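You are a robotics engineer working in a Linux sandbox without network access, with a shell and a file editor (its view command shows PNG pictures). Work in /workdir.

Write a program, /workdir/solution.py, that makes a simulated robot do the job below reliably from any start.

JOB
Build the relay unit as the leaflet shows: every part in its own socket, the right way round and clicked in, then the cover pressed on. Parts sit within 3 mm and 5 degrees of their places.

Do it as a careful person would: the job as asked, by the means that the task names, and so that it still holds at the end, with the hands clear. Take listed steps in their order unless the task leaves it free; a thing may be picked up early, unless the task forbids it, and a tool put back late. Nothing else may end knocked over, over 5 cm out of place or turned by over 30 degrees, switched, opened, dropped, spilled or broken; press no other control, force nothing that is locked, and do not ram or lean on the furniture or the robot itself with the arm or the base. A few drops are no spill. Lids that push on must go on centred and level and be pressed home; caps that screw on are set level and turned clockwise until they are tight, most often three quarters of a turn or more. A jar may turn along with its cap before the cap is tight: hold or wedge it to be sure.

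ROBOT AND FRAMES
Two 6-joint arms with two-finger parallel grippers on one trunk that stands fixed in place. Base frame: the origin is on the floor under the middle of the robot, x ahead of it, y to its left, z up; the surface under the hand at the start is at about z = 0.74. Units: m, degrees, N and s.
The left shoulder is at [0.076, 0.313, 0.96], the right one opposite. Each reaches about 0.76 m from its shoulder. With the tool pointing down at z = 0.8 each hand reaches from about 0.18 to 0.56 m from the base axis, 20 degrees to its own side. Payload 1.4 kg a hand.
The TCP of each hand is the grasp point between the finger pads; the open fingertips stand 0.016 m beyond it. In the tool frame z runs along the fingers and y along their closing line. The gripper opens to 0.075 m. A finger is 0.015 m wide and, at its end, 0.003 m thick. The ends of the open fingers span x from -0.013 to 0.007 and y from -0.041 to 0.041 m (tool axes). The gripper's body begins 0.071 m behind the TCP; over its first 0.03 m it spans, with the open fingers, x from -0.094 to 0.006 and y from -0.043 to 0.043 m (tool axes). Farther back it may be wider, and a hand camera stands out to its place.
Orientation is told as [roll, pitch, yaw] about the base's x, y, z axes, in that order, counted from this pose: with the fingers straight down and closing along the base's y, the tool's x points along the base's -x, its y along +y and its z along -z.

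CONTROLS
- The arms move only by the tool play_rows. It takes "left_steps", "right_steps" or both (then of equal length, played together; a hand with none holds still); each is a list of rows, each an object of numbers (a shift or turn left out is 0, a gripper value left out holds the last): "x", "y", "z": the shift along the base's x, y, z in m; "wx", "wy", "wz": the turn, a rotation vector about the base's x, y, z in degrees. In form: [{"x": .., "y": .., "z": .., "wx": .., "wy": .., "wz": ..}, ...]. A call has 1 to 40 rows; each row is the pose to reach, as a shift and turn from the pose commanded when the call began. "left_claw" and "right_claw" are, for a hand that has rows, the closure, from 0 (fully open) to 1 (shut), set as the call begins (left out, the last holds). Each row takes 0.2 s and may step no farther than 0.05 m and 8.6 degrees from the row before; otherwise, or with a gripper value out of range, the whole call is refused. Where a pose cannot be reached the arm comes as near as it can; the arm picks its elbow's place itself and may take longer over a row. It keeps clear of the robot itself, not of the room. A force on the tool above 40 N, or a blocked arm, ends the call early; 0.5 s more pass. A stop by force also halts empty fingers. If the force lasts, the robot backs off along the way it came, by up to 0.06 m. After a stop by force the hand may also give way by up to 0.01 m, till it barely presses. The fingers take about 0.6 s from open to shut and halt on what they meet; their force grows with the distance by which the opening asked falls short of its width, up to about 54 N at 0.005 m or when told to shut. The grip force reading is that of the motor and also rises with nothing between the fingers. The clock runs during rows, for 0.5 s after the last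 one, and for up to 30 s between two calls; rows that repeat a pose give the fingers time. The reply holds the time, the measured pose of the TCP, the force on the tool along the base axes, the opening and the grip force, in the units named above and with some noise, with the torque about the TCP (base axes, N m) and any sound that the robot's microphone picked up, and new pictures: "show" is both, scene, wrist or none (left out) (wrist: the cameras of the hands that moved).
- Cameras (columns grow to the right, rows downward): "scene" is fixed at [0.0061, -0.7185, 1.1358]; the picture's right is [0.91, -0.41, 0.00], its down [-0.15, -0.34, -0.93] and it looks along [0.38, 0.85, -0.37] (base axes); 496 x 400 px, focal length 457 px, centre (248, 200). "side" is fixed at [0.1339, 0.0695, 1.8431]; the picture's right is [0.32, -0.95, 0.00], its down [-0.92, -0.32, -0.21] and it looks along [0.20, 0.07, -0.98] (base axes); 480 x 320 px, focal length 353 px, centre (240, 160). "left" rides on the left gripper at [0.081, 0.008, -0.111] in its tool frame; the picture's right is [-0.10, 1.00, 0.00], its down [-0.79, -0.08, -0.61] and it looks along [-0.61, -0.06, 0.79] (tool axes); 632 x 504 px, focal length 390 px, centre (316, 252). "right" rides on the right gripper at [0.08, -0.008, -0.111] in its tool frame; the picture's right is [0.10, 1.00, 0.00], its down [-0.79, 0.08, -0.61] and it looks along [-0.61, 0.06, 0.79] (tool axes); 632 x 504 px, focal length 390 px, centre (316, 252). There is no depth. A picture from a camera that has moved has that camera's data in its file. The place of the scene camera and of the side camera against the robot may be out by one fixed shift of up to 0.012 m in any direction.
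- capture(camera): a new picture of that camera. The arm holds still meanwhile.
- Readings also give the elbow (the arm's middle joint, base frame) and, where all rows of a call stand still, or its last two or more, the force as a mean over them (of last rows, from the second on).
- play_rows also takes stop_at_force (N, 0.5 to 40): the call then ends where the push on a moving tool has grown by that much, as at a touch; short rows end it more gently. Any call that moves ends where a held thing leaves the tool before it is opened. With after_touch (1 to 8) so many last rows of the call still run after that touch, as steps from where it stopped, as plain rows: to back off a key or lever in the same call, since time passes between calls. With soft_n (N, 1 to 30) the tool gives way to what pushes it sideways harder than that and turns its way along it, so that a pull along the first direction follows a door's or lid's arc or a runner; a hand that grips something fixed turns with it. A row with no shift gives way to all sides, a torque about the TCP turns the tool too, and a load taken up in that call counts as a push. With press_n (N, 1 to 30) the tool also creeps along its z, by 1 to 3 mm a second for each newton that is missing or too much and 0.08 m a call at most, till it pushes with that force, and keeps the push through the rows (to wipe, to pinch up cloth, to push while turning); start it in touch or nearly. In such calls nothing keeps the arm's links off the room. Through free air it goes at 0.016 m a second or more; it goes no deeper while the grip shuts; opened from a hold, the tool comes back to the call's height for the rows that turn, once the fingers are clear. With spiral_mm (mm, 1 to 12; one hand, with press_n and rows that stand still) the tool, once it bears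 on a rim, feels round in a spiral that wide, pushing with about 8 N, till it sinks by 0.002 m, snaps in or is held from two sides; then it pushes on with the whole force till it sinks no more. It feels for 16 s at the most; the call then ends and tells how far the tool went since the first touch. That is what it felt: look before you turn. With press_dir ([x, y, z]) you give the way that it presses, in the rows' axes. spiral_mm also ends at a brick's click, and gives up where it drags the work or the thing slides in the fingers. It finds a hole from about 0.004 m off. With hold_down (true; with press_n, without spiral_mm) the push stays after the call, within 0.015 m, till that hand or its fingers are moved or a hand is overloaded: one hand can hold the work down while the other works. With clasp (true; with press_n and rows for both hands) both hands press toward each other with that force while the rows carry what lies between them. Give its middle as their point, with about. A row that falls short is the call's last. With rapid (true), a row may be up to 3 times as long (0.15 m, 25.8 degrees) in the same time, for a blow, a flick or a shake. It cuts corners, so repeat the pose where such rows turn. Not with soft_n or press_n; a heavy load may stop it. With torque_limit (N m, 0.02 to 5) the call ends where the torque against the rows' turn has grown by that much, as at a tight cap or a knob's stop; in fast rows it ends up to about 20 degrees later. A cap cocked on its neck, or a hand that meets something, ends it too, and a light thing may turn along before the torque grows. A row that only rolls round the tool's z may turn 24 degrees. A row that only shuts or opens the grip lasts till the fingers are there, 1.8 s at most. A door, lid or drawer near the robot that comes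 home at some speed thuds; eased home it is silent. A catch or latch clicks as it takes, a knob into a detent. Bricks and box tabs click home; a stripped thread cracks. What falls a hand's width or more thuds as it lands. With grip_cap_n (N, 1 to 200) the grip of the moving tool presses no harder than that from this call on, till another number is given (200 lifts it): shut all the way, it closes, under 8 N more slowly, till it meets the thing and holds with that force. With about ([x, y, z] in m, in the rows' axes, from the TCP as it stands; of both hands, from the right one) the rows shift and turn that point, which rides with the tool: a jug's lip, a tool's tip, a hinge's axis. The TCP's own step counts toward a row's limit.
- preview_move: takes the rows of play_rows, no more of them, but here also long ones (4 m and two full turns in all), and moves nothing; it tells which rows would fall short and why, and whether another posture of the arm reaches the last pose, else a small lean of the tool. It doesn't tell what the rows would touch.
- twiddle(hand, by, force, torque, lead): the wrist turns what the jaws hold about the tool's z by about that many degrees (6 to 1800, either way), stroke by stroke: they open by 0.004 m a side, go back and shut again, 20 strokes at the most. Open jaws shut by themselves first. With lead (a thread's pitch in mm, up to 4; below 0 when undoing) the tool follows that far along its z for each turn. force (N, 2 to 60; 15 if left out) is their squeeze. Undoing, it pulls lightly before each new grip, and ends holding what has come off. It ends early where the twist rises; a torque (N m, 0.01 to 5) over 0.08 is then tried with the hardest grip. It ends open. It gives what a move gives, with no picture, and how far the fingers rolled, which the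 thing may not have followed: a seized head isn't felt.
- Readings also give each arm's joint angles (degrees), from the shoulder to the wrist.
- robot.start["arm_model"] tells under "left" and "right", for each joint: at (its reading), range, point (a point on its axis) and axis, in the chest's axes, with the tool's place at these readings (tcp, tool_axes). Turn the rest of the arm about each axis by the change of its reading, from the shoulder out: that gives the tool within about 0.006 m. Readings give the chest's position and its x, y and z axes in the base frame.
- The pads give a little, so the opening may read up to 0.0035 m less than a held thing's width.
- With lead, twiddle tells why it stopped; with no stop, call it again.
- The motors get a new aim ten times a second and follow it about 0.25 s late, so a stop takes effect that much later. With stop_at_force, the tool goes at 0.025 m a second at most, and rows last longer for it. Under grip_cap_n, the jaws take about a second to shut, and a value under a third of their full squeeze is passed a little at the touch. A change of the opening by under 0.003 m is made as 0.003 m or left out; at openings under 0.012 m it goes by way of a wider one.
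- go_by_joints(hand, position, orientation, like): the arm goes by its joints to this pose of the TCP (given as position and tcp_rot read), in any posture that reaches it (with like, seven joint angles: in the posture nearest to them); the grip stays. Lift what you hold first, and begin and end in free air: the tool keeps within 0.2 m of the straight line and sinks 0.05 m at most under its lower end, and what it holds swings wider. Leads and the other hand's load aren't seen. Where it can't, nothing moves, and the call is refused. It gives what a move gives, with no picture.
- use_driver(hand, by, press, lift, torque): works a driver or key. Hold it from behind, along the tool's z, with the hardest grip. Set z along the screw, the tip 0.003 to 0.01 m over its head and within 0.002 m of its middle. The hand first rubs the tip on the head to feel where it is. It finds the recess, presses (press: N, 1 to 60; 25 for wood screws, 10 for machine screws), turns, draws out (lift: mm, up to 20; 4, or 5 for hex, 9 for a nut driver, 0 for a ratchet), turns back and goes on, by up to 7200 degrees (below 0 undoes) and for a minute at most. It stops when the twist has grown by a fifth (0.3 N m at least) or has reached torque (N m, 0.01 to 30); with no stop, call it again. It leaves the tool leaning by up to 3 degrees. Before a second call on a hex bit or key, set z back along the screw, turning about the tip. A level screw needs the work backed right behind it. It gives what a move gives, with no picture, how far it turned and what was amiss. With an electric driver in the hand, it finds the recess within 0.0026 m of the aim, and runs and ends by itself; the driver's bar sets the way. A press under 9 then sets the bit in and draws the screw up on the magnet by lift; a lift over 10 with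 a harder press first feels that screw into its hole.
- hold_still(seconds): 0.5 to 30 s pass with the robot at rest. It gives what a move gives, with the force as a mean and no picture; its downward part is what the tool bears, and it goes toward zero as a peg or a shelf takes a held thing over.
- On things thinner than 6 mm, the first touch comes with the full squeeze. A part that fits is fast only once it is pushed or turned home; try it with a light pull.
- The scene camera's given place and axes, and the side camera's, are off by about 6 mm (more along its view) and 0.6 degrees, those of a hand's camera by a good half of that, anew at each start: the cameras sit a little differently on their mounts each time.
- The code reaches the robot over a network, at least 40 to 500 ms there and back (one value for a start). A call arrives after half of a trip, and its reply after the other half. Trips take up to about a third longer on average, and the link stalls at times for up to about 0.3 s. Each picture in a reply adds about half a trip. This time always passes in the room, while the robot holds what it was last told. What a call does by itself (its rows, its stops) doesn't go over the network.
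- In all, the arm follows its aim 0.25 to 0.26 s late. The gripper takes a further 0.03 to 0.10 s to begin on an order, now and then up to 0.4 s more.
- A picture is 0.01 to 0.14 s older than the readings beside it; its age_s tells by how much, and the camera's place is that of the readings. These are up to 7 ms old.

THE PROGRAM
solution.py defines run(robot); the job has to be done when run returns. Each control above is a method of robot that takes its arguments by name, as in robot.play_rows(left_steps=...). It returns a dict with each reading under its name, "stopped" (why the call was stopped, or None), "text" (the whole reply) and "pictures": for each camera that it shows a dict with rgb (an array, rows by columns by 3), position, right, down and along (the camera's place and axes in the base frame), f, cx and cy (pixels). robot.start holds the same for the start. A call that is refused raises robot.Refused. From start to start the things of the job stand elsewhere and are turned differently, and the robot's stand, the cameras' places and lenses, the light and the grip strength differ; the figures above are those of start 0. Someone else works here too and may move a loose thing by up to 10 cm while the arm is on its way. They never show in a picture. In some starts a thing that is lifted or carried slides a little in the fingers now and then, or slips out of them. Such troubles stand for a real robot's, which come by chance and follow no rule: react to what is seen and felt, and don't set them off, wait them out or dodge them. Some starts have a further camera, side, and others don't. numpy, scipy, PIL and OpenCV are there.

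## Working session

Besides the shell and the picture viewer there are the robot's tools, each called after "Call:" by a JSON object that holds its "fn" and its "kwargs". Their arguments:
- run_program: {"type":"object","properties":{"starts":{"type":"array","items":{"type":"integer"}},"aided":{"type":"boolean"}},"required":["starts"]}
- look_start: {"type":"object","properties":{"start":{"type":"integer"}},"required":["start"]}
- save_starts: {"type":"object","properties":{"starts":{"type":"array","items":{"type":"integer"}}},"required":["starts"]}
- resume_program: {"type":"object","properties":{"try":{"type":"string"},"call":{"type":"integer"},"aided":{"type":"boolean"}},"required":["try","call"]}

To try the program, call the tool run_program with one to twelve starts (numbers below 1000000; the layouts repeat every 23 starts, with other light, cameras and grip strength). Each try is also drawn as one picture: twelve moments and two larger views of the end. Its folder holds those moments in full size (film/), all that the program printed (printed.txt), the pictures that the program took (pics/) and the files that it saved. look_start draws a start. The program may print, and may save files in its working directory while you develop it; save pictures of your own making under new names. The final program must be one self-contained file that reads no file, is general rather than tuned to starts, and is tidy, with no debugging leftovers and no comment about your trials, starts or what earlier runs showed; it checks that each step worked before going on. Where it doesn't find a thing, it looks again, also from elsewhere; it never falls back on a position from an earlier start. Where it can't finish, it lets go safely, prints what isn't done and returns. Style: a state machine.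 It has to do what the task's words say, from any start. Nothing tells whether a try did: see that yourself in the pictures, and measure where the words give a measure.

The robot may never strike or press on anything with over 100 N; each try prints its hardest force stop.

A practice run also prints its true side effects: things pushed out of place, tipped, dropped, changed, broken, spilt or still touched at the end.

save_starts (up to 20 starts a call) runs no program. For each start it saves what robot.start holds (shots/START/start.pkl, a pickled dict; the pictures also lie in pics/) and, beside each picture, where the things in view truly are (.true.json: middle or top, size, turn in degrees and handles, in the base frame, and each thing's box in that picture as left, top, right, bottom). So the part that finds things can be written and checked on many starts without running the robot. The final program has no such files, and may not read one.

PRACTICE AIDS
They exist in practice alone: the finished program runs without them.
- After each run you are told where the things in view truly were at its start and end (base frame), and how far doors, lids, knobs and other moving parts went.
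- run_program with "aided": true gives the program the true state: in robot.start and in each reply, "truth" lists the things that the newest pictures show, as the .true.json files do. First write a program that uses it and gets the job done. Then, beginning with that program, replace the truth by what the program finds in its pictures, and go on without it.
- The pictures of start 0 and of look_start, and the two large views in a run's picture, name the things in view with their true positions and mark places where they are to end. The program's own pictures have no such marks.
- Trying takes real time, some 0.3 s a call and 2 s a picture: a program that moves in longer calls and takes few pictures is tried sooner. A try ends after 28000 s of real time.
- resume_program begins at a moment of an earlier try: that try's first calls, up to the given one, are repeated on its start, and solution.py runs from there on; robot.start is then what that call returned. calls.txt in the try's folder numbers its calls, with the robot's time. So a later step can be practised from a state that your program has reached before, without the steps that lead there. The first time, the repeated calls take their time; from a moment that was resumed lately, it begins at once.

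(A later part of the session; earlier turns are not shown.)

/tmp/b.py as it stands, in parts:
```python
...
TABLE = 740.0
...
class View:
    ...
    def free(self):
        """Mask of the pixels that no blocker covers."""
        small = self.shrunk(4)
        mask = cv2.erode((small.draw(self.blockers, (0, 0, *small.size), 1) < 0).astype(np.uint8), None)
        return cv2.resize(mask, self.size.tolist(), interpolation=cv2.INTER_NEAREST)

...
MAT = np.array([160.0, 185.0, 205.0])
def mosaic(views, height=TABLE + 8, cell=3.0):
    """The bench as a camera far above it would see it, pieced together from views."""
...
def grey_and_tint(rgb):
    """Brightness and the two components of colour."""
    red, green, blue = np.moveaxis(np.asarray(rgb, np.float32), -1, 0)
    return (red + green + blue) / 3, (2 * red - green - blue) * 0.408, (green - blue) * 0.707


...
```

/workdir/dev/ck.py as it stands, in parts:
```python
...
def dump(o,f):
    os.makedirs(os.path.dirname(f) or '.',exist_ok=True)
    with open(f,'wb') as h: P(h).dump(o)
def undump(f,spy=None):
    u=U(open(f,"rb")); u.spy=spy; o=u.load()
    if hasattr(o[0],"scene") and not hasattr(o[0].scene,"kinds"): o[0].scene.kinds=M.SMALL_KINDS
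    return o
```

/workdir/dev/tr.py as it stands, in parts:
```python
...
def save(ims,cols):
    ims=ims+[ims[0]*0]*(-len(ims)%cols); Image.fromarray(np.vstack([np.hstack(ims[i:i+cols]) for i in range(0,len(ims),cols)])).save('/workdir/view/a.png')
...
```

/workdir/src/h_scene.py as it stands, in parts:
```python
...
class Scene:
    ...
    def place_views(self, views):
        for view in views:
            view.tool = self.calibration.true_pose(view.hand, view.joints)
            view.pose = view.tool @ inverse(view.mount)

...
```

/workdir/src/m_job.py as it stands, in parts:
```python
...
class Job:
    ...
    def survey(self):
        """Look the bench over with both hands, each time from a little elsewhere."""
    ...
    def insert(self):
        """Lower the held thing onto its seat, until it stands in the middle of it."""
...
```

```bash
cd /workdir; sed -n 55,100p runs/066_start313/calls.txt | cut -c1-170; ls runs/066_start313/pics | grep png | tr '\n' ' '
```

```text
55 92.6 s play_rows
56 92.8 s capture
57 93.3 s capture
58 95.2 s play_rows
59 95.4 s capture
60 95.8 s capture
61 97.7 s play_rows
62 99.1 s play_rows
63 101.0 s play_rows
64 101.1 s capture
65 105.2 s play_rows
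66 109.4 s play_rows
67 109.5 s capture
68 113.9 s play_rows
69 114.1 s capture
70 126.6 s play_rows
71 131.7 s play_rows
72 131.8 s capture
73 142.5 s play_rows
74 142.6 s capture
75 149.3 s play_rows
76 154.0 s play_rows
77 154.2 s capture
78 165.0 s play_rows
79 170.3 s play_rows
80 170.5 s capture
81 177.1 s play_rows
82 177.3 s capture
83 180.9 s play_rows
84 181.1 s capture
85 187.1 s play_rows
86 187.3 s capture
87 192.4 s play_rows
88 196.7 s play_rows
89 196.8 s capture
90 200.6 s play_rows
91 200.8 s capture
92 206.9 s play_rows
93 212.1 s play_rows
94 212.2 s capture
95 219.0 s play_rows
96 219.1 s capture
97 223.8 s play_rows
98 229.4 s play_rows
99 229.6 s capture
100 235.5 s play_rows
000_left.png 000_right.png 000_scene.png 000_side.png 005_right.png 007_right.png 010_right.png 012_right.png 015_right.png 017_right.png 019_right.png 024_left.png 026_left.png 029_left.png 031_left.png 034_left.png 036_left.png 038_left.png 041_left.png 045_left.png 047_left.png 052_left.png 056_right.png 057_left.png 058_right.png 061_left.png 062_right.png 064_left.png 065_right.png 068_left.png 069_right.png 071_left.png 072_right.png 077_right.png 081_left.png 084_left.png 088_right.png 091_right.png 095_left.png 099_right.png 102_right.png 104_right.png 107_right.png 110_left.png 113_left.png 117_right.png 119_right.png 123_left.png 127_right.png 129_right.png 133_left.png 135_left.png 139_right.png 141_right.png 145_left.png 147_left.png 150_right.png 153_right.png 155_right.png 157_right.png 159_right.png 162_right.png 164_right.png 166_right.png 168_right.png 174_left.png 178_right.png 180_right.png 184_left.png 187_right.png 191_left.png 193_left.png 195_left.png 199_right.png 201_right.png 203_right.png 206_left.png 209_left.png 212_right.png 215_left.png 218_left.png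 221_right.png 224_left.png 226_left.png 230_right.png 232_right.png 235_left.png 238_right.png 241_right.png 243_right.png 245_right.png 247_right.png 249_right.png 251_right.png 253_right.png 256_right.png 258_right.png 263_left.png 267_right.png 269_right.png 272_left.png 275_left.png 277_left.png 280_right.png 282_right.png 286_left.png 289_right.png 292_left.png 294_left.png 296_left.png 299_left.png 302_right.png 304_right.png 306_right.png 309_left.png 312_right.png 315_right.png 318_left.png 321_right.png 323_right.png 325_right.png 327_right.png 329_right.png 331_right.png 334_right.png 336_right.png 341_left.png 344_right.png 348_left.png 351_right.png 354_left.png 356_left.png 360_right.png 362_right.png 365_left.png 368_right.png 371_left.png 375_right.png 378_left.png 380_left.png 382_left.png 385_right.png 387_right.png 389_right.png 391_right.png 393_right.png 395_right.png 398_right.png 400_right.png 402_right.png 404_right.png 406_right.png 408_right.png 410_right.png 412_right.png 414_right.png 416_right.png 
```

```bash
cd /workdir; cat src/k_rig.py
```

```text
from j_plan import *

# ----------------------------------------------------------------------------- the robot's controls

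STRAY_THINGS = box(3000, 3000, TABLE - 200, TABLE + 32)
# The push, in N, that an arm keeps after it was blocked.
BLOCKED_PUSH = 2.0
MAT_FRICTION = 0.7


class Trouble(Exception):
    """A move or a check did not go as it should."""


def camera_pose(picture):
    along = unit(picture["along"])
    right = unit(np.cross(picture["down"], along))
    return frame(np.c_[right, np.cross(along, right), along], 1000 * np.array(picture["position"]))


def between(start, goal, mm, degrees=4.0, least=1):
    """Poses along the straight line to a goal, so far apart at most."""
    count = math.ceil(max(*np.divide(apart(start, goal), (mm, degrees)), least, 1))
    return [blend(start, goal, (i + 1) / count) for i in range(count)]


def paced(hand, aims):
    """The rows' poses from the first aim on; a stretched arm swings unless its elbow moves slowly and may settle."""
    elbows = joints_for(hand, np.array(aims))[:, 2]
    counts = np.abs(np.diff(elbows)) / np.interp(np.minimum(elbows[1:], elbows[:-1]), (28, 40, 55), (0.6, 1.2, 9))
    poses = sum((between(a, b, 48, 8.3, count) for a, b, count in zip(aims, aims[1:], counts)), [])
    return poses + aims[-1:] * (5 if elbows[-1] < 45 and len(poses) > 1 else 0)


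class Rig:
    """Moves the arms to true poses and takes pictures."""

    def __init__(self, robot, scene):
        self.robot, self.scene = robot, scene
        self.arms = {name: Arm(name, scene.calibration) for name in SIDE}
        self.clicks = 0
        self.note(robot.start)
        for arm in self.arms.values():
            arm.aim = arm.reading
            self.find_mount(arm, robot.start["pictures"][arm.name])

    def other(self, arm):
        return self.arms[OTHER[arm.name]]

    def note(self, reply):
        for name, arm in self.arms.items():
            roll, pitch, yaw = reply[name + "_tcp_rot"]
            turned = spin(2, yaw) @ spin(1, pitch) @ spin(0, roll) @ spin(1, 180)
            arm.reading = shift(*1000 * np.array(reply[name + "_position"])) @ turned
            arm.opening = 1000 * reply[name + "_opening"]
            arm.force = np.array(reply[name + "_contact_force"])
            if arm.held:
                arm.held.pose = arm.tool @ inverse(arm.grasp.pose)

    @staticmethod
    def find_mount(arm, picture):
        """Find where the camera truly sits, from its view of the open fingers."""
        nominal = inverse(camera_pose(picture)) @ arm.reading
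        view = View(picture, np.eye(4))
        view.blockers = [(PALM, nominal)]
        fits = [fit_pose(fingers_shape(OPEN), nominal @ shift(x, y), [view], (14, 7, 3, 2), nominal, stiffness(3, 0.3), blind=0)
                for x, y in itertools.product((-3, 0, 3), repeat=2)]
        arm.mount = max(fits, key=lambda fit: fit.quality).pose

    def look(self, arm):
        picture = self.robot.capture(camera=arm.name)["pictures"][arm.name]
        view = View(picture, None)
        view.hand, view.mount, view.joints = arm.name, arm.mount, joints_for(arm.name, arm.reading)
        view.blockers = [(fingers_shape(round(2 * arm.opening) / 2), arm.mount), (PALM, arm.mount)]
        self.scene.place_views([view])
        view.number = self.robot.n  # dev
        if balance(view):
            arm.gain = view.gain
        view.gain = arm.gain
        return view

    def play(self, arm, aims, **options):
        """Play rows through poses, given as readings; return why they ended early, if they did."""
        poses = paced(arm.name, [arm.aim, *aims])
        for some in (poses[first:first + 40] for first in range(0, len(poses), 40)):
            steps = [np.r_[(aim - arm.aim)[:3, 3] / 1000, np.degrees(turn_of(aim[:3, :3] @ arm.aim[:3, :3].T))] for aim in some]
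            rows = [dict(zip(("x", "y", "z", "wx", "wy", "wz"), step.tolist())) for step in steps]
            try:
                reply = self.robot.play_rows(**{arm.name + "_steps": rows}, **options)
            except self.robot.Refused as refusal:
                raise Trouble(f"a move was refused: {refusal}") from refusal
            self.note(reply)
            self.clicks += any(sound in reply["text"] for sound in ("snap", "click"))
            stopped = reply["stopped"] or next((why for why in ("out of reach", "leant on") if why in reply["text"]), None)
            arm.aim = arm.reading if stopped else some[-1]
            if stopped:
                return stopped
        return None

    def follow(self, arm, poses, learn=0.6):
        """Move through true poses; a share of what the arm falls short by is made up for in the next move."""
        aims = self.scene.calibration.readings_for(arm.name, poses)
        stopped = self.play(arm, aims + aims[-1:])
        if stopped:
            raise Trouble(f"the {arm.name} arm was stopped: {stopped}")
        arm.aim = blend(arm.aim, arm.reading, learn)

    def line(self, arm, goal, mm=12.0, learn=0.6):
        """Move straight to a pose, by so many mm a row."""
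        self.follow(arm, between(arm.tool, goal, mm), learn)

    def approach(self, arm, goal, back):
        """Come to a pose slowly from behind it, so that the joints' friction leaves the same error each time."""
        behind = moved(goal, 14 * back)
        self.follow(arm, between(arm.tool, behind, 12) + between(behind, goal, 3), 0.8)

    @staticmethod
    def bent(arm, reading, point, force):
        """The joint angles to aim at so that a point in the tool's frame exerts a force: the joints are springs."""
        joints = joints_for(arm.name, reading)
        levers = (step_map(shift(*point)) @ jacobian(links(arm.name, joints)))[:3] / 1000
        bend = np.degrees(np.degrees(force @ reading[:3, :3] @ levers) / JOINT_STIFFNESS)
        return joints + bend * min(1, 165 / (apart(reading, links(arm.name, joints + bend)[-1])[0] + 1e-9))

    def lean(self, arm, point, newtons):
        """Push down at a point where the hand bears on something; a push that is cut short goes on as it is felt."""
        point = carry(inverse(arm.tool), point)
        start, goal = joints_for(arm.name, arm.aim), self.bent(arm, arm.reading, point, -newtons * UP)
        distance, degrees = apart(arm.aim, links(arm.name, goal)[-1])
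        count = math.ceil(max(distance / 14, degrees / 2.5, 2))
        shares = np.minimum(1, np.arange(1, count + 3) / count)[:, None]
        stopped = self.play(arm, list(links(arm.name, start + shares * (goal - start))[-1]))
        if stopped:
            left = arm.force[2] if stopped == "out of reach" else BLOCKED_PUSH
            arm.aim = links(arm.name, self.bent(arm, arm.reading, point, -left * UP))[-1]

    def rake(self, arm, start, pull, newtons):
        """Draw the fingertips from a pose along the bench while they push down; each stroke makes up for their lag."""
        lead = np.zeros(3)
        for share in [*np.linspace(0, 1, math.ceil(np.linalg.norm(pull) / 9) + 1), 1, 1]:
            reading = self.scene.calibration.readings_for(arm.name, [moved(start, share * pull + lead)])[0]
            force = newtons * (MAT_FRICTION * (share > 0) * unit(pull) - UP)
            stopped = self.play(arm, [links(arm.name, self.bent(arm, reading, TIP, force))[-1]] * 2)
            lag = (carry(start, TIP) + share * pull - carry(arm.tool, TIP)) * (1, 1, 0)
            lead += 0.8 * lag
            say("stroke", lag, lead, carry(arm.tool, TIP)[2], 180 - slant(arm.tool), arm.force)  # dev
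            if stopped or np.linalg.norm(lag) > 24 or (share == 1 and np.linalg.norm(lag) < 3):
                break
        self.lean(arm, carry(arm.tool, TIP), 0)

    def set_opening(self, arm, opening):
        arm.shut = opening == 0
        self.play(arm, [arm.aim], **{arm.name + "_claw": float(1 - opening / OPEN)})

    def route(self, arm, goal):
        """Poses along a free way to a goal, or None; an empty hand that might be in the way goes home first."""
        other, start, leaflet = self.other(arm), arm.tool, self.scene.fixtures.get("leaflet")
        if not other.held and apart(other.tool, other.home)[0] > 30 and not np.allclose(goal, arm.home):
            self.travel(other, other.home)
        groups = [TRUNK, BENCH, self.scene.solids([arm.held, leaflet]), leaflet.solids() if leaflet else [], [STRAY_THINGS]]
        raised = [shift(z=height) @ pose for height in (40, 90) for pose in (start, goal)]
        middle = shift(270, SIDE[arm.name] * 180, TABLE + 200) @ spin(2, SIDE[arm.name] * -30) @ spin(1, 180)
        drawn_in = moved(start, 50 * UP + 110 * unit((shoulder(arm.name) - start[:3, 3]) * (1, 1, 0)))
        detours = [[], raised[:2], raised[2:], [middle], [drawn_in], [arm.home], [raised[0], arm.home, raised[1]]]
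        detours += [[pose, arm.home] for pose in arm.roomy_poses(start, sum(groups, []))]
        rooms = [arm.room(np.array([start, goal, *stops]), arm.opening, sum(groups[:-1], []), 3.0) for stops in detours]
        detours = [stops for stops, room in zip(detours, rooms)
                   if room.min() == room[:2].min() and all(np.isfinite(arm.strain(stop, 0.5)) for stop in stops)]
        for (wanted, count), stops in itertools.product(((22, 5), (10, 5), (3, 4)), detours):
            poses = [start, *stops, goal]
            ways = (arm.way(a, b, groups[:count], other, wanted) for a, b in zip(poses, poses[1:]))
            legs = list(itertools.takewhile(bool, ways))
            if len(legs) > len(stops):
                return sum(legs, [])
        return None

    def travel(self, arm, goal):
        poses = self.route(arm, goal)
        if poses is None:
            raise Trouble(f"the {arm.name} arm found no free way")
        self.follow(arm, poses)

    def view_of(self, point, distance, earlier=(), hands=SIDE):
        """Look at a point with the free hand that sees it best."""
        options = []
        for arm in (arm for arm in self.arms.values() if not arm.held and arm.name in hands):
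            other = self.other(arm)
            solids = FURNITURE + self.scene.solids() + [solid.at(other.tool) for solid in BODY if other.held]
            poses, costs = arm.viewpoints(point, distance, solids, earlier)
            if other.held and len(poses):
                costs += tight(arm.room_to(other, poses), 55, 0.5)
            options += [(costs[i], arm, poses[i]) for i in np.argsort(costs)[:3] if np.isfinite(costs[i])]
        for _, arm, pose in sorted(options, key=lambda option: option[0]):
            poses = self.route(arm, pose)
            if poses:
                self.follow(arm, poses)
                return self.look(arm)
        raise Trouble("no hand can see the spot")
```

```bash
cd /workdir; python -c "
from PIL import Image
ims=[Image.open(f'runs/066_start313/pics/{n}_left.png') for n in ('024','038','081','084','095','110')]
W,H=ims[0].size
o=Image.new('RGB',(3*W,2*H))
for i,m in enumerate(ims): o.paste(m,(i%3*W,i//3*H))
o.save('view/a.png')"; cat src/g_parts.py
```

```text
from f_bench import *

# ----------------------------------------------------------------------------- recognising the small parts

EDGE_WORTH = 60.0
# For paints without a colour: least and most brightness, play in tint (fixed and by brightness), weight.
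NEUTRAL = {"black": (0, 78, 14, 0.0, 0.6), "white": (115, 300, 4, 0.11, 0.5), "metal": (50, 300, 4, 0.2, 0.3),
           "fin": (70, 300, 4, 0.16, 0.4), "shade": (0, 170, 6, 0.16, 0.4)}


def soft(x):
    return 0.5 + 0.5 * np.tanh(x / 2)


def grey_and_tint(rgb):
    """Brightness and the two components of colour."""
    red, green, blue = np.moveaxis(np.asarray(rgb, np.float32), -1, 0)
    return (red + green + blue) / 3, (2 * red - green - blue) * 0.408, (green - blue) * 0.707


def likeness(rgb, paint):
    """How much colours look like a paint in some light, from 0 to 1; glare makes paints pale, but pale blue is the mat."""
    grey, u, v = grey_and_tint(rgb)
    if paint in NEUTRAL:
        low, high, play, share, _ = NEUTRAL[paint]
        tint = (u * u + v * v) / (play + share * grey) ** 2
        return soft((grey - low + 20) / 10) * soft((high - grey) / 10) * np.exp(-0.5 * tint)
    level, a, b = grey_and_tint(PAINT[paint])
    size = math.hypot(a, b)
    along, across = (u * a + v * b) / size, (v * a - u * b) / size
    if paint == "orange":
        across = across - np.clip(across, 0, 0.55 * soft((grey - 150) / 8) * np.abs(along))
    palest = 8 + 0.3 * grey * (size / level if paint in ("blue", "navy") else min(size / level, 0.6))
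    return np.exp(-0.5 * (across / (4 + 0.17 * np.abs(along))) ** 2) * soft((along - palest) / 4)


def expected_paints(view, things, window):
    """Number in PAINT of the paint that known things show at each pixel: -1 for none, -2 behind a blocker."""
    back, names = inverse(view.pose), list(PAINT)
    table = [names.index(paint) for shape, _ in things for paint in shape.paints]
    table += [-2] * sum(len(shape.paints) for shape, _ in view.blockers) + [-1]
    return np.array(table)[view.draw([(shape, back @ pose) for shape, pose in things] + view.blockers, window, 1)]


def widen(mask, by):
    return cv2.dilate(mask.astype(np.uint8), np.ones((2 * by + 1, 2 * by + 1), np.uint8)) > 0


class Evidence:
    """For each pixel round a spot of a view: how much more it looks like a paint than like the known things there."""

    def __init__(self, view, middle, radius, things):
        distance = np.linalg.norm(middle - view.pose[:3, 3])
        self.view = view = view.shrunk(max(1, round(view.focal * radius / distance / 30)))
        self.area = (view.focal / max(carry(inverse(view.pose), middle)[2], 30.0)) ** 2
        self.spot, reach = view.project(middle), 1.7 * radius * math.sqrt(self.area) + 3
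        low, high = np.clip([self.spot - reach, self.spot + reach], 0, view.size).astype(int)
        self.window, self.maps = (*low, *high), {}
        self.valid = (high - low > reach).all()
        if not self.valid:
            return
        self.rgb = view.smooth[low[1]:high[1], low[0]:high[0]] / view.gain.astype(np.float32)
        paints = expected_paints(view, things, self.window)
        self.free = ~widen(paints == -2, 1)
        rows, columns = np.indices(paints.shape)
        outside = np.hypot(columns + low[0] - self.spot[0], rows + low[1] - self.spot[1]) > 0.62 * reach
        self.usual = np.zeros(paints.shape, np.float32)
        self.shown = (self.free & ~outside).sum() / (math.pi * (0.62 * reach) ** 2)
        self.odd = ((paints == -1) & outside & (self.rgb[..., 2] < 1.1 * self.rgb[..., 0])).sum() / outside.sum()
        for paint in np.unique(paints[self.free]):
            own = (paints == paint) & self.free
            samples, near = self.rgb[own & outside], widen(own, 2)
            if len(samples) < 5:
                samples = np.array([MAT if paint < 0 else list(PAINT.values())[paint]], np.float32)
            self.usual[near] = np.maximum(self.usual[near], self.alike(self.rgb[near], samples[::len(samples) // 24 + 1] + 1))

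    @staticmethod
    def alike(colours, samples):
        """How well colours pass for the samples, in the same light or in a shadow."""
        dots, powers = colours @ samples.T, (samples ** 2).sum(1)
        scale = np.clip(dots / powers, 0.6, 1.08)
        gaps = (colours ** 2).sum(1, keepdims=True) - 2 * scale * dots + scale ** 2 * powers
        return np.minimum(1, 3 * (np.exp(-0.5 * gaps / 6 ** 2) * np.minimum(scale, 1) ** 3).mean(1))

    def of(self, paint):
        if paint == "mirror":
            return np.maximum(np.maximum(self.of("metal"), self.of("red") - 0.7), -0.5 * self.free)
        if paint not in self.maps:
            weight = NEUTRAL[paint][-1] if paint in NEUTRAL else 0.6
            self.maps[paint] = (np.log((weight * likeness(self.rgb, paint) + 0.03) / (self.usual + 0.03)) - 0.4) * self.free
        return self.maps[paint]

    def layers(self, shape, pose, fine):
        """The shape's paints, and for each the share of every pixel that it covers."""
        paints = list(dict.fromkeys(shape.paints))
        faces = self.view.draw([(shape, inverse(self.view.pose) @ pose)], self.window, fine)
        table = np.eye(len(paints) + 1, len(paints), dtype=np.float32)[[paints.index(p) for p in shape.paints] + [-1]]
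        return paints, cv2.resize(table[faces], self.free.shape[::-1], interpolation=cv2.INTER_AREA)

    def score(self, shape, pose):
        """Evidence for a shape at a pose, in square mm."""
        paints, layers = self.layers(shape, pose, 2)
        return sum((self.of(paint) * layers[..., i]).sum() for i, paint in enumerate(paints)) / self.area

    def slide(self, shape, pose):
        """The best score over level shifts of a shape, and the pose that has it."""
        paints, layers = self.layers(shape, pose, 1)
        left, top, width, height = cv2.boundingRect((layers.sum(2) > 0).astype(np.uint8))
        if width == 0:
            return -1e9, pose
        field = np.dstack([self.of(paint) for paint in paints]).astype(np.float32)
        scores = cv2.matchTemplate(field, layers[top:top + height, left:left + width], cv2.TM_CCORR)
        _, score, _, spot = cv2.minMaxLoc(scores)
        middle = carry(pose, shape.middle)
        moved = self.view.ground(self.view.project(middle) + spot - (left, top), middle[2])
        return score / self.area, shift(*moved - middle) @ pose


def distinct(tried, count, degrees):
    """The best few of some (score, pose) pairs that differ in their turn."""
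    kept = []
    for score, pose in sorted(tried, key=lambda pair: -pair[0]):
        if len(kept) < count and all(apart(pose, other)[1] > degrees for _, other in kept):
            kept.append((score, pose))
    return kept


def lying_poses(kind, evidence, floor, closely):
    """The likeliest ways in which a part lies at the evidence's spot; closely, it may also lean on something."""
    shape = kind.shape

    def attempt(rot):
        middle = evidence.view.ground(evidence.spot, floor - ((shape.points - shape.middle) @ rot[2]).min())
        return evidence.slide(shape, frame(rot, middle - rot @ shape.middle))

    def climb(best, axes, degrees):
        steps = [spin(axis, sign * degrees)[:3, :3] for axis in axes for sign in (-1, 1)]
        return max([best] + [attempt(step @ best[1][:3, :3]) for step in steps], key=lambda pair: pair[0])

    turns = [(spin(2, yaw) @ face)[:3, :3] for number, face in enumerate(RESTING[:6 if len(kind.twins) == 1 else 4])
             for yaw in range(0, 360 // (len(kind.twins) if number < 2 else 1), 20)]
    flat = [climb(pair, [2], 7) for pair in distinct(map(attempt, turns), 12 if closely else 3, 25)]
    if not closely:
        return [pose for _, pose in flat]
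    leaning = [max([attempt(pose[:3, :3] @ spin(axis, angle)[:3, :3]) for axis in range(3) if abs(pose[2, axis]) < 0.5
                    for angle in (-35, -18, 18, 35)], key=lambda pair: pair[0]) for _, pose in flat]
    leaning = [climb(climb(pair, range(3), 9), range(3), 5) for pair in distinct(leaning, 6, 20)]
    return [pose for _, pose in distinct(flat, 6, 20) + distinct(leaning, 5, 20)]


def about_middle(kind, pose, mm, degrees):
    """Covariance of a pose whose middle and turn are known to these deviations along and about the base's axes."""
    level = step_map(shift(*-carry(pose, kind.shape.middle)) @ pose)
    return level @ np.linalg.inv(stiffness(mm, degrees)) @ level.T


class Guess:
    """One way of explaining a part: its kind, its pose with covariance, and its evidence from the views so far."""

    def __init__(self, kind, pose, doubt):
        self.kind, self.pose, self.doubt = kind, pose, doubt
        self.score, self.latest, self.quality = 0.0, 0.0, 0.0

    def same(self, other):
        return self.kind is other.kind and any(apart(self.pose @ twin, other.pose)[1] < 15 for twin in self.kind.twins)

    def follow(self, view, evidence, error, slide):
        """Take in a view whose camera is known to error mm."""
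        shape = self.kind.shape
        doubt = self.doubt + about_middle(self.kind, self.pose, error, 0.4 * error)
        starts = [self.pose, evidence.slide(shape, self.pose)[1]] if slide else [self.pose]
        starts = starts[:1] if apart(starts[0], starts[-1])[0] < 1.5 else starts
        fits = [fit_pose(shape, start, [view], (6, 3, 2), self.pose, np.linalg.inv(doubt)) for start in starts]
        scores = [evidence.score(shape, fit.pose) + EDGE_WORTH * self.kind.radius * (fit.quality - 0.7) for fit in fits]
        fit = fits[int(np.argmax(scores))]
        self.pose, self.quality, self.latest = fit.pose, fit.quality, max(scores)
        self.score += self.latest
        self.doubt = np.linalg.inv(np.linalg.inv(doubt) + fit.info / 4)
        return self
```

View /workdir/view/a.png

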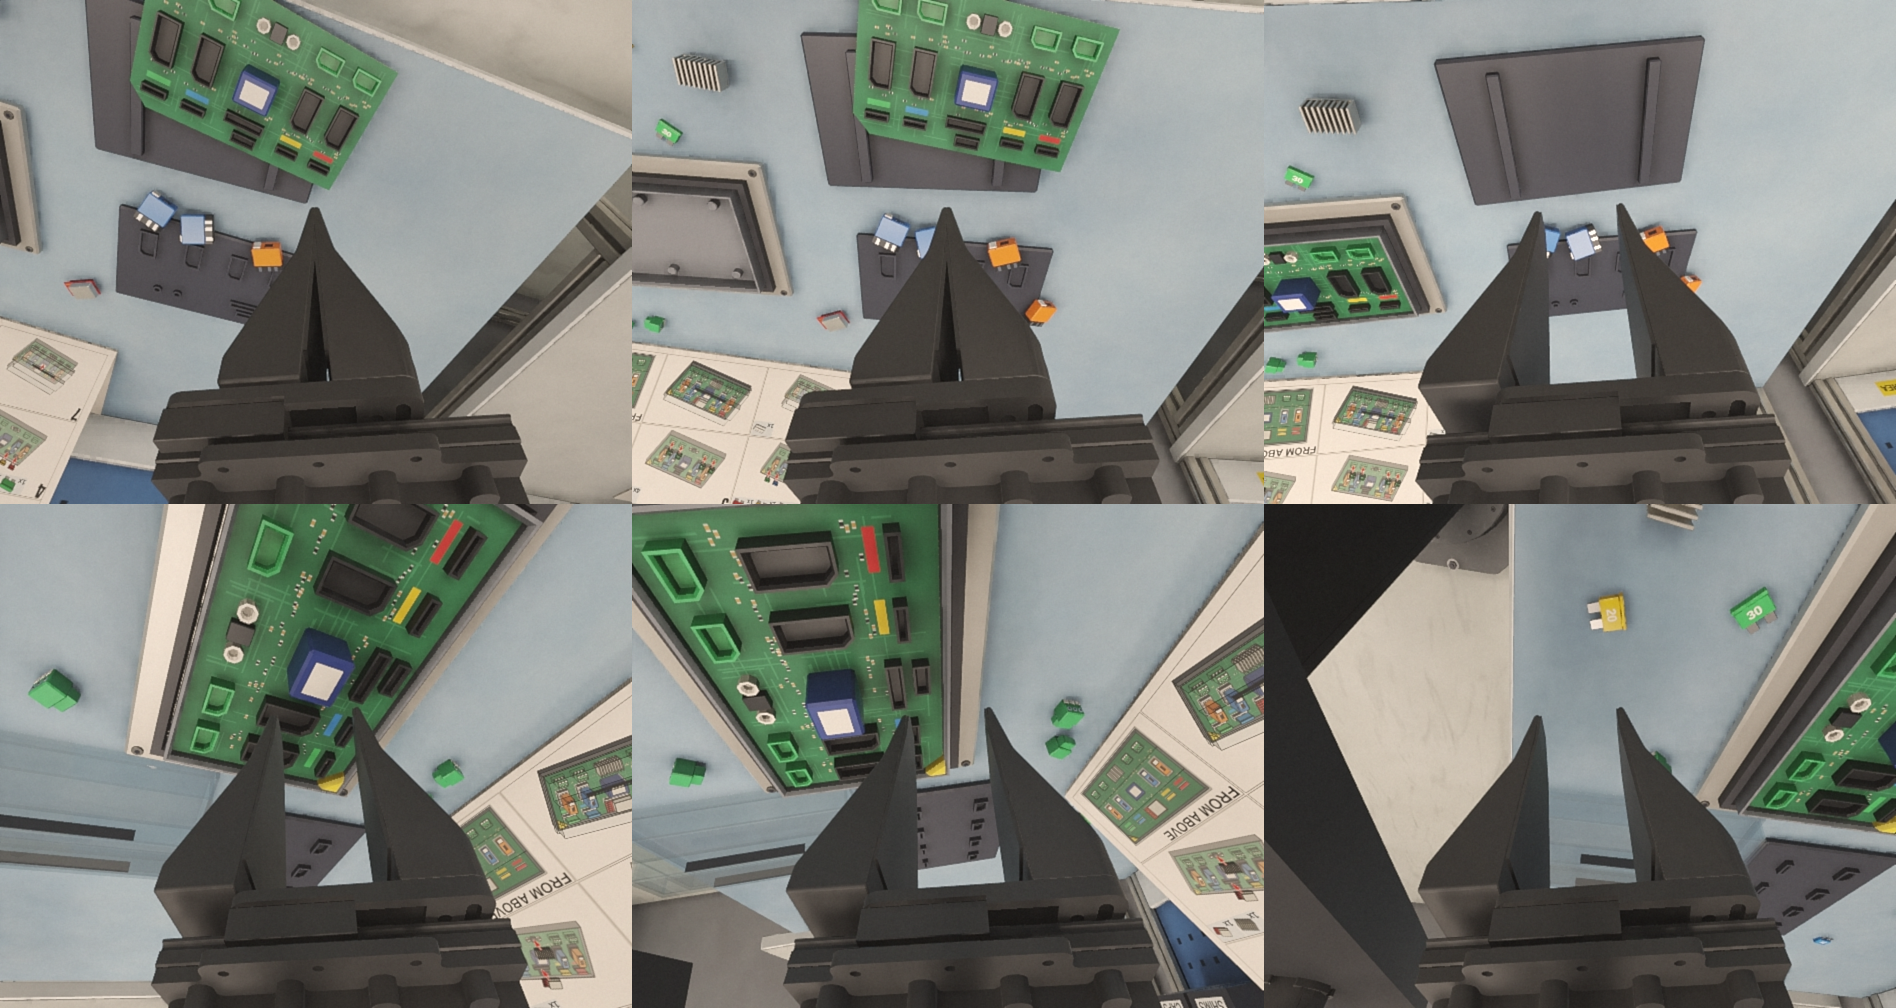

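```bash
cd /workdir; cat > solution.py <<'E'
import sys; sys.path.insert(0,'/workdir/dev')
import devrun, pickle
import m_job
def hook(job):
    old=job.scene.find_fixtures
    def f(views):
        devrun.ck.dump(views,'views.pkl'); del job.scene.__dict__['find_fixtures']; return old(views)
    job.scene.find_fixtures=f
    return job.survey()
def run(robot): devrun.run(robot,limit=2200,hook=hook,until=lambda job,name: name!='survey')
E
cat src/f_bench.py; cat dev/ck.py
```

```text
from e_arm import *

# ----------------------------------------------------------------------------- finding the large things

MAT = np.array([160.0, 185.0, 205.0])


def mosaic(views, height=TABLE + 8, cell=3.0):
    """The bench as a camera far above it would see it, pieced together from views."""
    size = (round(1440 / cell), round(720 / cell))
    above = shift(500, 50, height + 10000) @ spin(2, -90) @ spin(0, 180)
    camera = {"rgb": np.zeros(size[::-1] + (3,), np.uint8), "f": 10000 / cell, "cx": size[0] / 2, "cy": size[1] / 2}
    points = View(camera, above).ground(np.stack(np.meshgrid(*map(np.arange, size)), -1), height)
    total, weights = np.tile(MAT * 1e-4, size[::-1] + (1,)), np.full(size[::-1], 1e-4)
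    for view in views:
        local = carry(inverse(view.pose), points)
        x, y = np.moveaxis(view.flatten(local), -1, 0)
        distance = np.linalg.norm(local, axis=2)
        weight = ((view.pose[2, 3] - height) / distance) ** 6 * (local[..., 2] > 50)
        weight *= cv2.remap(view.free(), x.astype(np.float32), y.astype(np.float32), cv2.INTER_NEAREST)
        colours = sample(view.smooth, x, y)
        bluish = (weight > 0.02) & (colours[..., 2] > 1.08 * colours[..., 0]) & (colours[..., 1] > 100)
        if bluish.sum() > 200:
            total += colours * (MAT / np.median(colours[bluish], 0) * weight[..., None])
            weights += weight
    camera["rgb"] = np.clip(total / weights[..., None], 0, 255).astype(np.uint8)
    plan = View(camera, above)
    plan.covered = weights > 0.002
    return plan


def greenness(rgb):
    return np.clip(rgb[..., 1] - np.maximum(rgb[..., 0], rgb[..., 2]), 0, 25)


def search_mosaic(plan, shape, near, radius, headings, tone=np.asarray):
    """The level pose, within radius of near, at which a shape looks most like the mosaic, and how much it does."""
    best = (-1.0, shift(*near))
    for angle in headings:
        pose = shift(near[0], near[1], near[2]) @ spin(2, angle)
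        sketch = Sketch(plan, shape, pose, 1, False)
        if sketch.window is None:
            continue
        template = tone(sketch.drawn[..., :3] + (1 - sketch.drawn[..., 3:] / 255) * MAT.astype(np.float32))
        left, top, right, bottom = sketch.window
        play = round(radius / 10000 * plan.focal)
        padded = cv2.copyMakeBorder(tone(plan.smooth), *[play] * 4, cv2.BORDER_REPLICATE)
        scores = cv2.matchTemplate(padded[top:bottom + 2 * play, left:right + 2 * play], template, cv2.TM_CCOEFF_NORMED)
        _, score, _, spot = cv2.minMaxLoc(scores)
        if score > best[0]:
            pose[:3, 3] = plan.ground(plan.project(pose[:3, 3]) + spot - play, near[2])
            best = (score, pose)
    return best[::-1]


def share_seen(view, shape, pose):
    """Share of a shape's corners that lie in the free part of a picture."""
    x, y = view.project(carry(pose, shape.points)).astype(int).T
    inside = (x >= 0) & (x < view.size[0]) & (y >= 0) & (y < view.size[1])
    return view.free()[y[inside], x[inside]].sum() / len(x)


def fit_widely(shape, pose, view, mm, degrees, good, tries=12):
    """Fit from several starts round a pose, until one is good."""
    best, chance = None, np.random.default_rng(0)
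    for number in range(tries):
        step = chance.normal(size=6) * np.r_[mm, mm, mm / 2, degrees, degrees, degrees] * STEP_UNITS * (number > 0)
        start = best.pose if number % 3 == 2 else pose
        fit = fit_pose(shape, nudge(start, step), [view], (24, 12, 6, 3, 2), pose, stiffness(4 * mm, 4 * degrees), blind=2)
        if best is None or fit.quality > best.quality:
            best = fit
        if best.quality > good:
            break
    return best


def largest_patch(mask, opening=3):
    """Columns and rows of the largest connected part of a mask."""
    mask = cv2.morphologyEx(mask.astype(np.uint8), cv2.MORPH_OPEN, np.ones((opening, opening)))
    count, labels, stats, _ = cv2.connectedComponentsWithStats(mask)
    if count < 2:
        return np.zeros((0, 2))
    return np.argwhere(labels == 1 + stats[1:, cv2.CC_STAT_AREA].argmax())[:, ::-1]


def find_leaflet(plan, nest):
    """Pose of the middle of the leaflet's foot, with y pointing away from the robot, or None."""
    red, _, blue = np.moveaxis(plan.smooth, -1, 0)
    x, y = np.moveaxis(plan.ground(np.stack(np.meshgrid(*map(np.arange, plan.size)), -1), TABLE)[..., :2], -1, 0)
    ahead = (x > nest[0, 3] + 110) & (x < nest[0, 3] + 290) & (np.abs(y - nest[1, 3]) < 380)
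    columns, rows = largest_patch(ahead & (red > 170) & (blue - red < 22)).astype(int).T
    if len(set(columns)) < 80:
        return None
    edge = np.array([(x[row, column], y[row, column]) for column in set(columns) for row in [rows[columns == column].max()]])
    lines = [(np.sum(np.abs((edge - point) @ (math.cos(a), math.sin(a))) < 4), a, *point)
             for a in np.radians(np.arange(-20, 21)) for point in edge[::5]]
    _, angle, *point = max(lines)
    pose = shift(*point, TABLE) @ spin(2, math.degrees(angle) - 90)
    along, off, _ = carry(inverse(pose), np.c_[edge, edge[:, 0]]).T
    foot = along[np.abs(off) < 6]
    return pose @ shift((foot.min() + foot.max()) / 2, np.median(off[np.abs(off) < 6]))


def strip_pairs(views, others, mat, count=6):
    """Poses of the cover at which the views show two thin dark lines where its grip strips would be."""
    cell = 2.0
    plan = mosaic(views, TABLE + 40, cell)
    lines = cv2.morphologyEx(np.log(plan.smooth.mean(2) + 20), cv2.MORPH_BLACKHAT, np.ones((7, 7)))
    things = [(shape, inverse(plan.pose) @ pose) for shape, pose in others]
    taken = cv2.dilate((plan.draw(things, (0, 0, *plan.size), 1) >= 0).astype(np.uint8), np.ones((9, 9)))
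    outline = plan.project(np.c_[mat[:, 0], np.full(len(mat), TABLE + 40)]).astype(np.int32)
    inside = cv2.erode(cv2.fillConvexPoly(np.zeros_like(taken), outline, 1), np.ones((25, 25)))
    red, _, blue = np.moveaxis(cv2.blur(plan.smooth, (21, 21)), -1, 0)
    lines = np.minimum(lines, 0.2) * (taken == 0) * plan.covered * inside * (blue > 1.17 * red)
    lines, found = np.pad(lines.astype(np.float32), 40), []
    for angle in range(0, 180, 3):
        pose = shift(500, 50, TABLE) @ spin(2, angle)
        sums = []
        for y in (-22.6, 22.6):
            ends = plan.project(carry(pose, [(-50, y, 40), (50, y, 40)])) - plan.project(carry(pose, (0, 0, 40)))
            sums.append(np.mean([lines[40 + row:row - 40, 40 + column:column - 40]
                                 for column, row in np.round(np.linspace(*ends, 17)).astype(int)], 0))
        _, score, _, spot = cv2.minMaxLoc(cv2.blur(np.minimum(*sums), (2, 2)))
        found.append((score, shift(*plan.ground(spot, TABLE + 40)[:2], TABLE) @ spin(2, angle)))
    poses = []
    for _, pose in sorted(found, key=lambda pair: -pair[0]):
        if len(poses) < count and all(apart(pose, other)[0] > 20 for other in poses):
            poses.append(pose)
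    return poses


def strips_shown(view, pose):
    """How well a view shows the cover's strips: best whole, near and from the side."""
    x, y, z = carry(inverse(pose), view.pose[:3, 3]) - (0, 0, 40)
    return share_seen(view, COVER.shape, pose) ** 4 * min(abs(y) - 20, z) / (x * x + y * y + z * z)
"dev: call logging and checkpoints"
import sys; sys.path.insert(0,'/workdir/src')
import pickle,io,os,time,glob,numpy as np
import c_models as M, b_shape as B
KINDS={k.name:k for k in [M.NEST,M.LEFT_TRAY,M.RIGHT_TRAY,M.REST,M.LEAFLET,M.BOARD,M.COVER]+M.SMALL_KINDS}
class Spy:
    def __init__(s,robot): s.r=robot; s.start=robot.start; s.Refused=robot.Refused; s.n=0; s.log=[]; s.tag=''; s.last=robot.start; s.spent=0
    def __getattr__(s,name):
        def call(**kw):
            t=time.time(); r=getattr(s.r,name)(**kw); s.n+=1; s.spent+=time.time()-t
            d={k:v for k,v in r.items() if k!='pictures'}; d.update(n=s.n,call=name,kw={k:(v[-1],len(v)) if k.endswith('steps') else v for k,v in kw.items()},tag=s.tag); s.log.append(d)
            if name!='capture': s.last=r
            return r
        return call
    def extra(s,r=None):
        return [l for l in (r or s.last)['text'].split('\n') if l and not l.startswith(('clock','left_','right_','chest','left joints','right joints'))]
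class P(pickle.Pickler):
    def persistent_id(s,o):
        if isinstance(o,M.Kind) and o.name in KINDS: return ('kind',o.name)
        if isinstance(o,Spy): return ('spy',)
        if isinstance(o,B.Shape):
            if o is M.PALM: return ('palm',)
            for k in KINDS.values():
                if k.shape is o: return ('shape',k.name)
class U(pickle.Unpickler):
    def persistent_load(s,i): return {'kind':lambda:KINDS[i[1]],'spy':lambda:s.spy,'palm':lambda:M.PALM,'shape':lambda:KINDS[i[1]].shape}[i[0]]()
def dump(o,f):
    os.makedirs(os.path.dirname(f) or '.',exist_ok=True)
    with open(f,'wb') as h: P(h).dump(o)
def undump(f,spy=None):
    u=U(open(f,"rb")); u.spy=spy; o=u.load()
    if hasattr(o[0],"scene") and not hasattr(o[0].scene,"kinds"): o[0].scene.kinds=M.SMALL_KINDS
    return o
```

Call:
{"fn": "run_program", "kwargs": {"starts": [313], "aided": true}}

```text
start 313: the program ran to its end; ended at 40 s after 32 calls; force stops 0; side effects: none; picture: runs/067_start313/film.png
truly, at the start (base frame, m): relay board middle [0.31, 0.359, 0.769], turned -98.0 degrees; orange relay middle [0.563, 0.464, 0.754], turned 89.0 degrees; red fuse middle [0.466, -0.263, 0.742], turned -158.0 degrees; terminal block middle [0.71, -0.225, 0.747], turned 45.0 degrees; blue relay middle [0.468, 0.333, 0.753], turned 179.0 degrees; yellow fuse middle [0.301, 0.077, 0.742], turned 109.0 degrees; terminal block middle [0.359, -0.032, 0.747], turned -127.0 degrees; blue relay middle [0.462, 0.29, 0.752], turned 179.0 degrees; blue fuse middle [0.676, -0.331, 0.742], turned -16.0 degrees; terminal block middle [0.642, -0.06, 0.747], turned -36.0 degrees; orange relay middle [0.478, 0.409, 0.754], turned -171.0 degrees; green fuse middle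 [0.377, 0.09, 0.742], turned -130.0 degrees; terminal block middle [0.636, -0.02, 0.747], turned 159.0 degrees; radio module middle [0.608, 0.213, 0.748], turned -65.0 degrees; heat sink middle [0.32, 0.144, 0.75], turned -96.0 degrees; clear cover middle [0.367, -0.142, 0.763], turned -178.0 degrees
truly, at the end (base frame, m): relay board middle [0.31, 0.359, 0.769], turned -98.0 degrees; orange relay middle [0.563, 0.464, 0.754], turned 89.0 degrees; red fuse middle [0.466, -0.263, 0.742], turned -158.0 degrees; terminal block middle [0.71, -0.225, 0.747], turned 45.0 degrees; blue relay middle [0.468, 0.333, 0.753], turned 179.0 degrees; yellow fuse middle [0.301, 0.077, 0.742], turned 109.0 degrees; terminal block middle [0.359, -0.032, 0.747], turned -127.0 degrees; blue relay middle [0.462, 0.29, 0.752], turned 179.0 degrees; blue fuse middle [0.676, -0.331, 0.742], turned -16.0 degrees; terminal block middle [0.642, -0.06, 0.747], turned -36.0 degrees; orange relay middle [0.478, 0.409, 0.754], turned -171.0 degrees; green fuse middle [0.377, 0.09, 0.742], turned -130.0 degrees; terminal block middle [0.636, -0.02, 0.747], turned 159.0 degrees; radio module middle [0.608, 0.213, 0.748], turned -65.0 degrees; heat sink middle [0.32, 0.144, 0.75], turned -96.0 degrees; clear cover middle [0.367, -0.142, 0.763], turned -178.0 degrees
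calls 32 troubles 0 left 16 30s
```

```bash
cd /workdir; cat > /tmp/a.py <<'E'
import sys; sys.path.insert(0,'/workdir/dev')
from devrun import *
job,name,n=ck.undump('runs/067_start313/ck/32_choose.pkl')
views=ck.undump('runs/067_start313/views.pkl')
print(job.scene.mat.reshape(-1,2).round().tolist(), list(job.scene.fixtures))
for t in job.scene.things: print(t.kind.name,t.middle)
for v in views:
    colours = v.smooth[::4, ::4][v.free()[::4, ::4] > 0]
    red, green, blue = colours.T
    c = colours[(blue > 1.08 * red) & (blue < 1.7 * red) & (green > 100)]
    print(v.hand,v.gain*100,len(c),np.median(c,0), np.percentile(c[:,2]/c[:,0],[5,25,50,75,95])*100)
job.scene.place_views(views)
plan=mosaic(views,TABLE)
grey, u, v = grey_and_tint(plan.smooth)
level, a, b = grey_and_tint(MAT)
matte = (np.hypot(u / grey - a / level, v / grey - b / level) < 0.07) & (grey > 0.7 * level) & plan.covered
im=np.vstack([plan.smooth,np.dstack([matte*255]*3)]).astype(np.uint8)
cv2.imwrite('view/a.png',cv2.resize(im[...,::-1],None,fx=2,fy=2))
E
python /tmp/a.py
```

```text
[[858.0, -188.0], [700.0, 82.0], [430.0, 228.0], [270.0, 268.0], [256.0, 268.0], [252.0, 24.0], [252.0, -596.0], [796.0, -596.0], [858.0, -594.0]] ['nest', 'left tray', 'right tray', 'rest', 'leaflet']
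board [311.3 358.8 770. ]
cover [ 366.4 -142.8  782.5]
terminal block [359.3 -32.7 750.2]
yellow fuse [302.1  78.1 742.4]
green fuse [378.1  90.9 742.4]
red fuse [ 467.7 -262.6  742.4]
terminal block [ 711.6 -224.1  746.8]
blue fuse [ 676.9 -331.   742.4]
terminal block [636.8 -18.2 746.8]
terminal block [642.8 -58.9 746.8]
right [103.8  99.2  94.9] 8009 [164.9 182.3 193.3] [115.  116.2 117.1 118.2 122. ]
right [101.8  97.4  93.2] 11074 [158.8 175.6 186.1] [115.4 116.6 117.5 118.8 122.2]
right [97.3 94.2 90. ] 5506 [146.  163.4 173. ] [115.3 116.9 118.2 119.6 122.7]
right [109.4 105.1 100.2] 6960 [183.5 204.  215.5] [110.7 116.3 117.3 118.9 123.4]
right [98.9 95.2 91.6] 8350 [150.7 167.8 178.7] [115.4 117.2 118.5 120.  123. ]
right [104.7 100.4  96.4] 7538 [168.3 186.6 198.5] [115.2 116.7 117.7 118.9 122.1]
right [103.5  98.9  94.5] 10222 [164.  181.1 191.8] [115.2 116.3 117.2 118.5 123.2]
left [100. 100. 100.] 376 [109.9 134.1 131.8] [108.2 108.9 110.2 119.1 142.4]
left [100. 100. 100.] 637 [130.1 146.6 149.4] [108.2 109.2 110.8 114.1 139.2]
left [100. 100. 100.] 504 [138.9 149.3 151.1] [108.1 108.4 109.  110.1 114.3]
left [100. 100. 100.] 1221 [139.5 151.6 155.4] [108.1 108.7 110.2 112.3 114.3]
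left [100. 100. 100.] 594 [120.5 148.3 150.2] [108.2 109.2 111.  153.8 167.2]
left [100. 100. 100.] 454 [136.4 151.8 156.5] [108.2 109.1 111.6 126.6 149.5]
left [100. 100. 100.] 451 [123.3 142.3 144.6] [108.1 108.8 110.  113.7 135.2]
```

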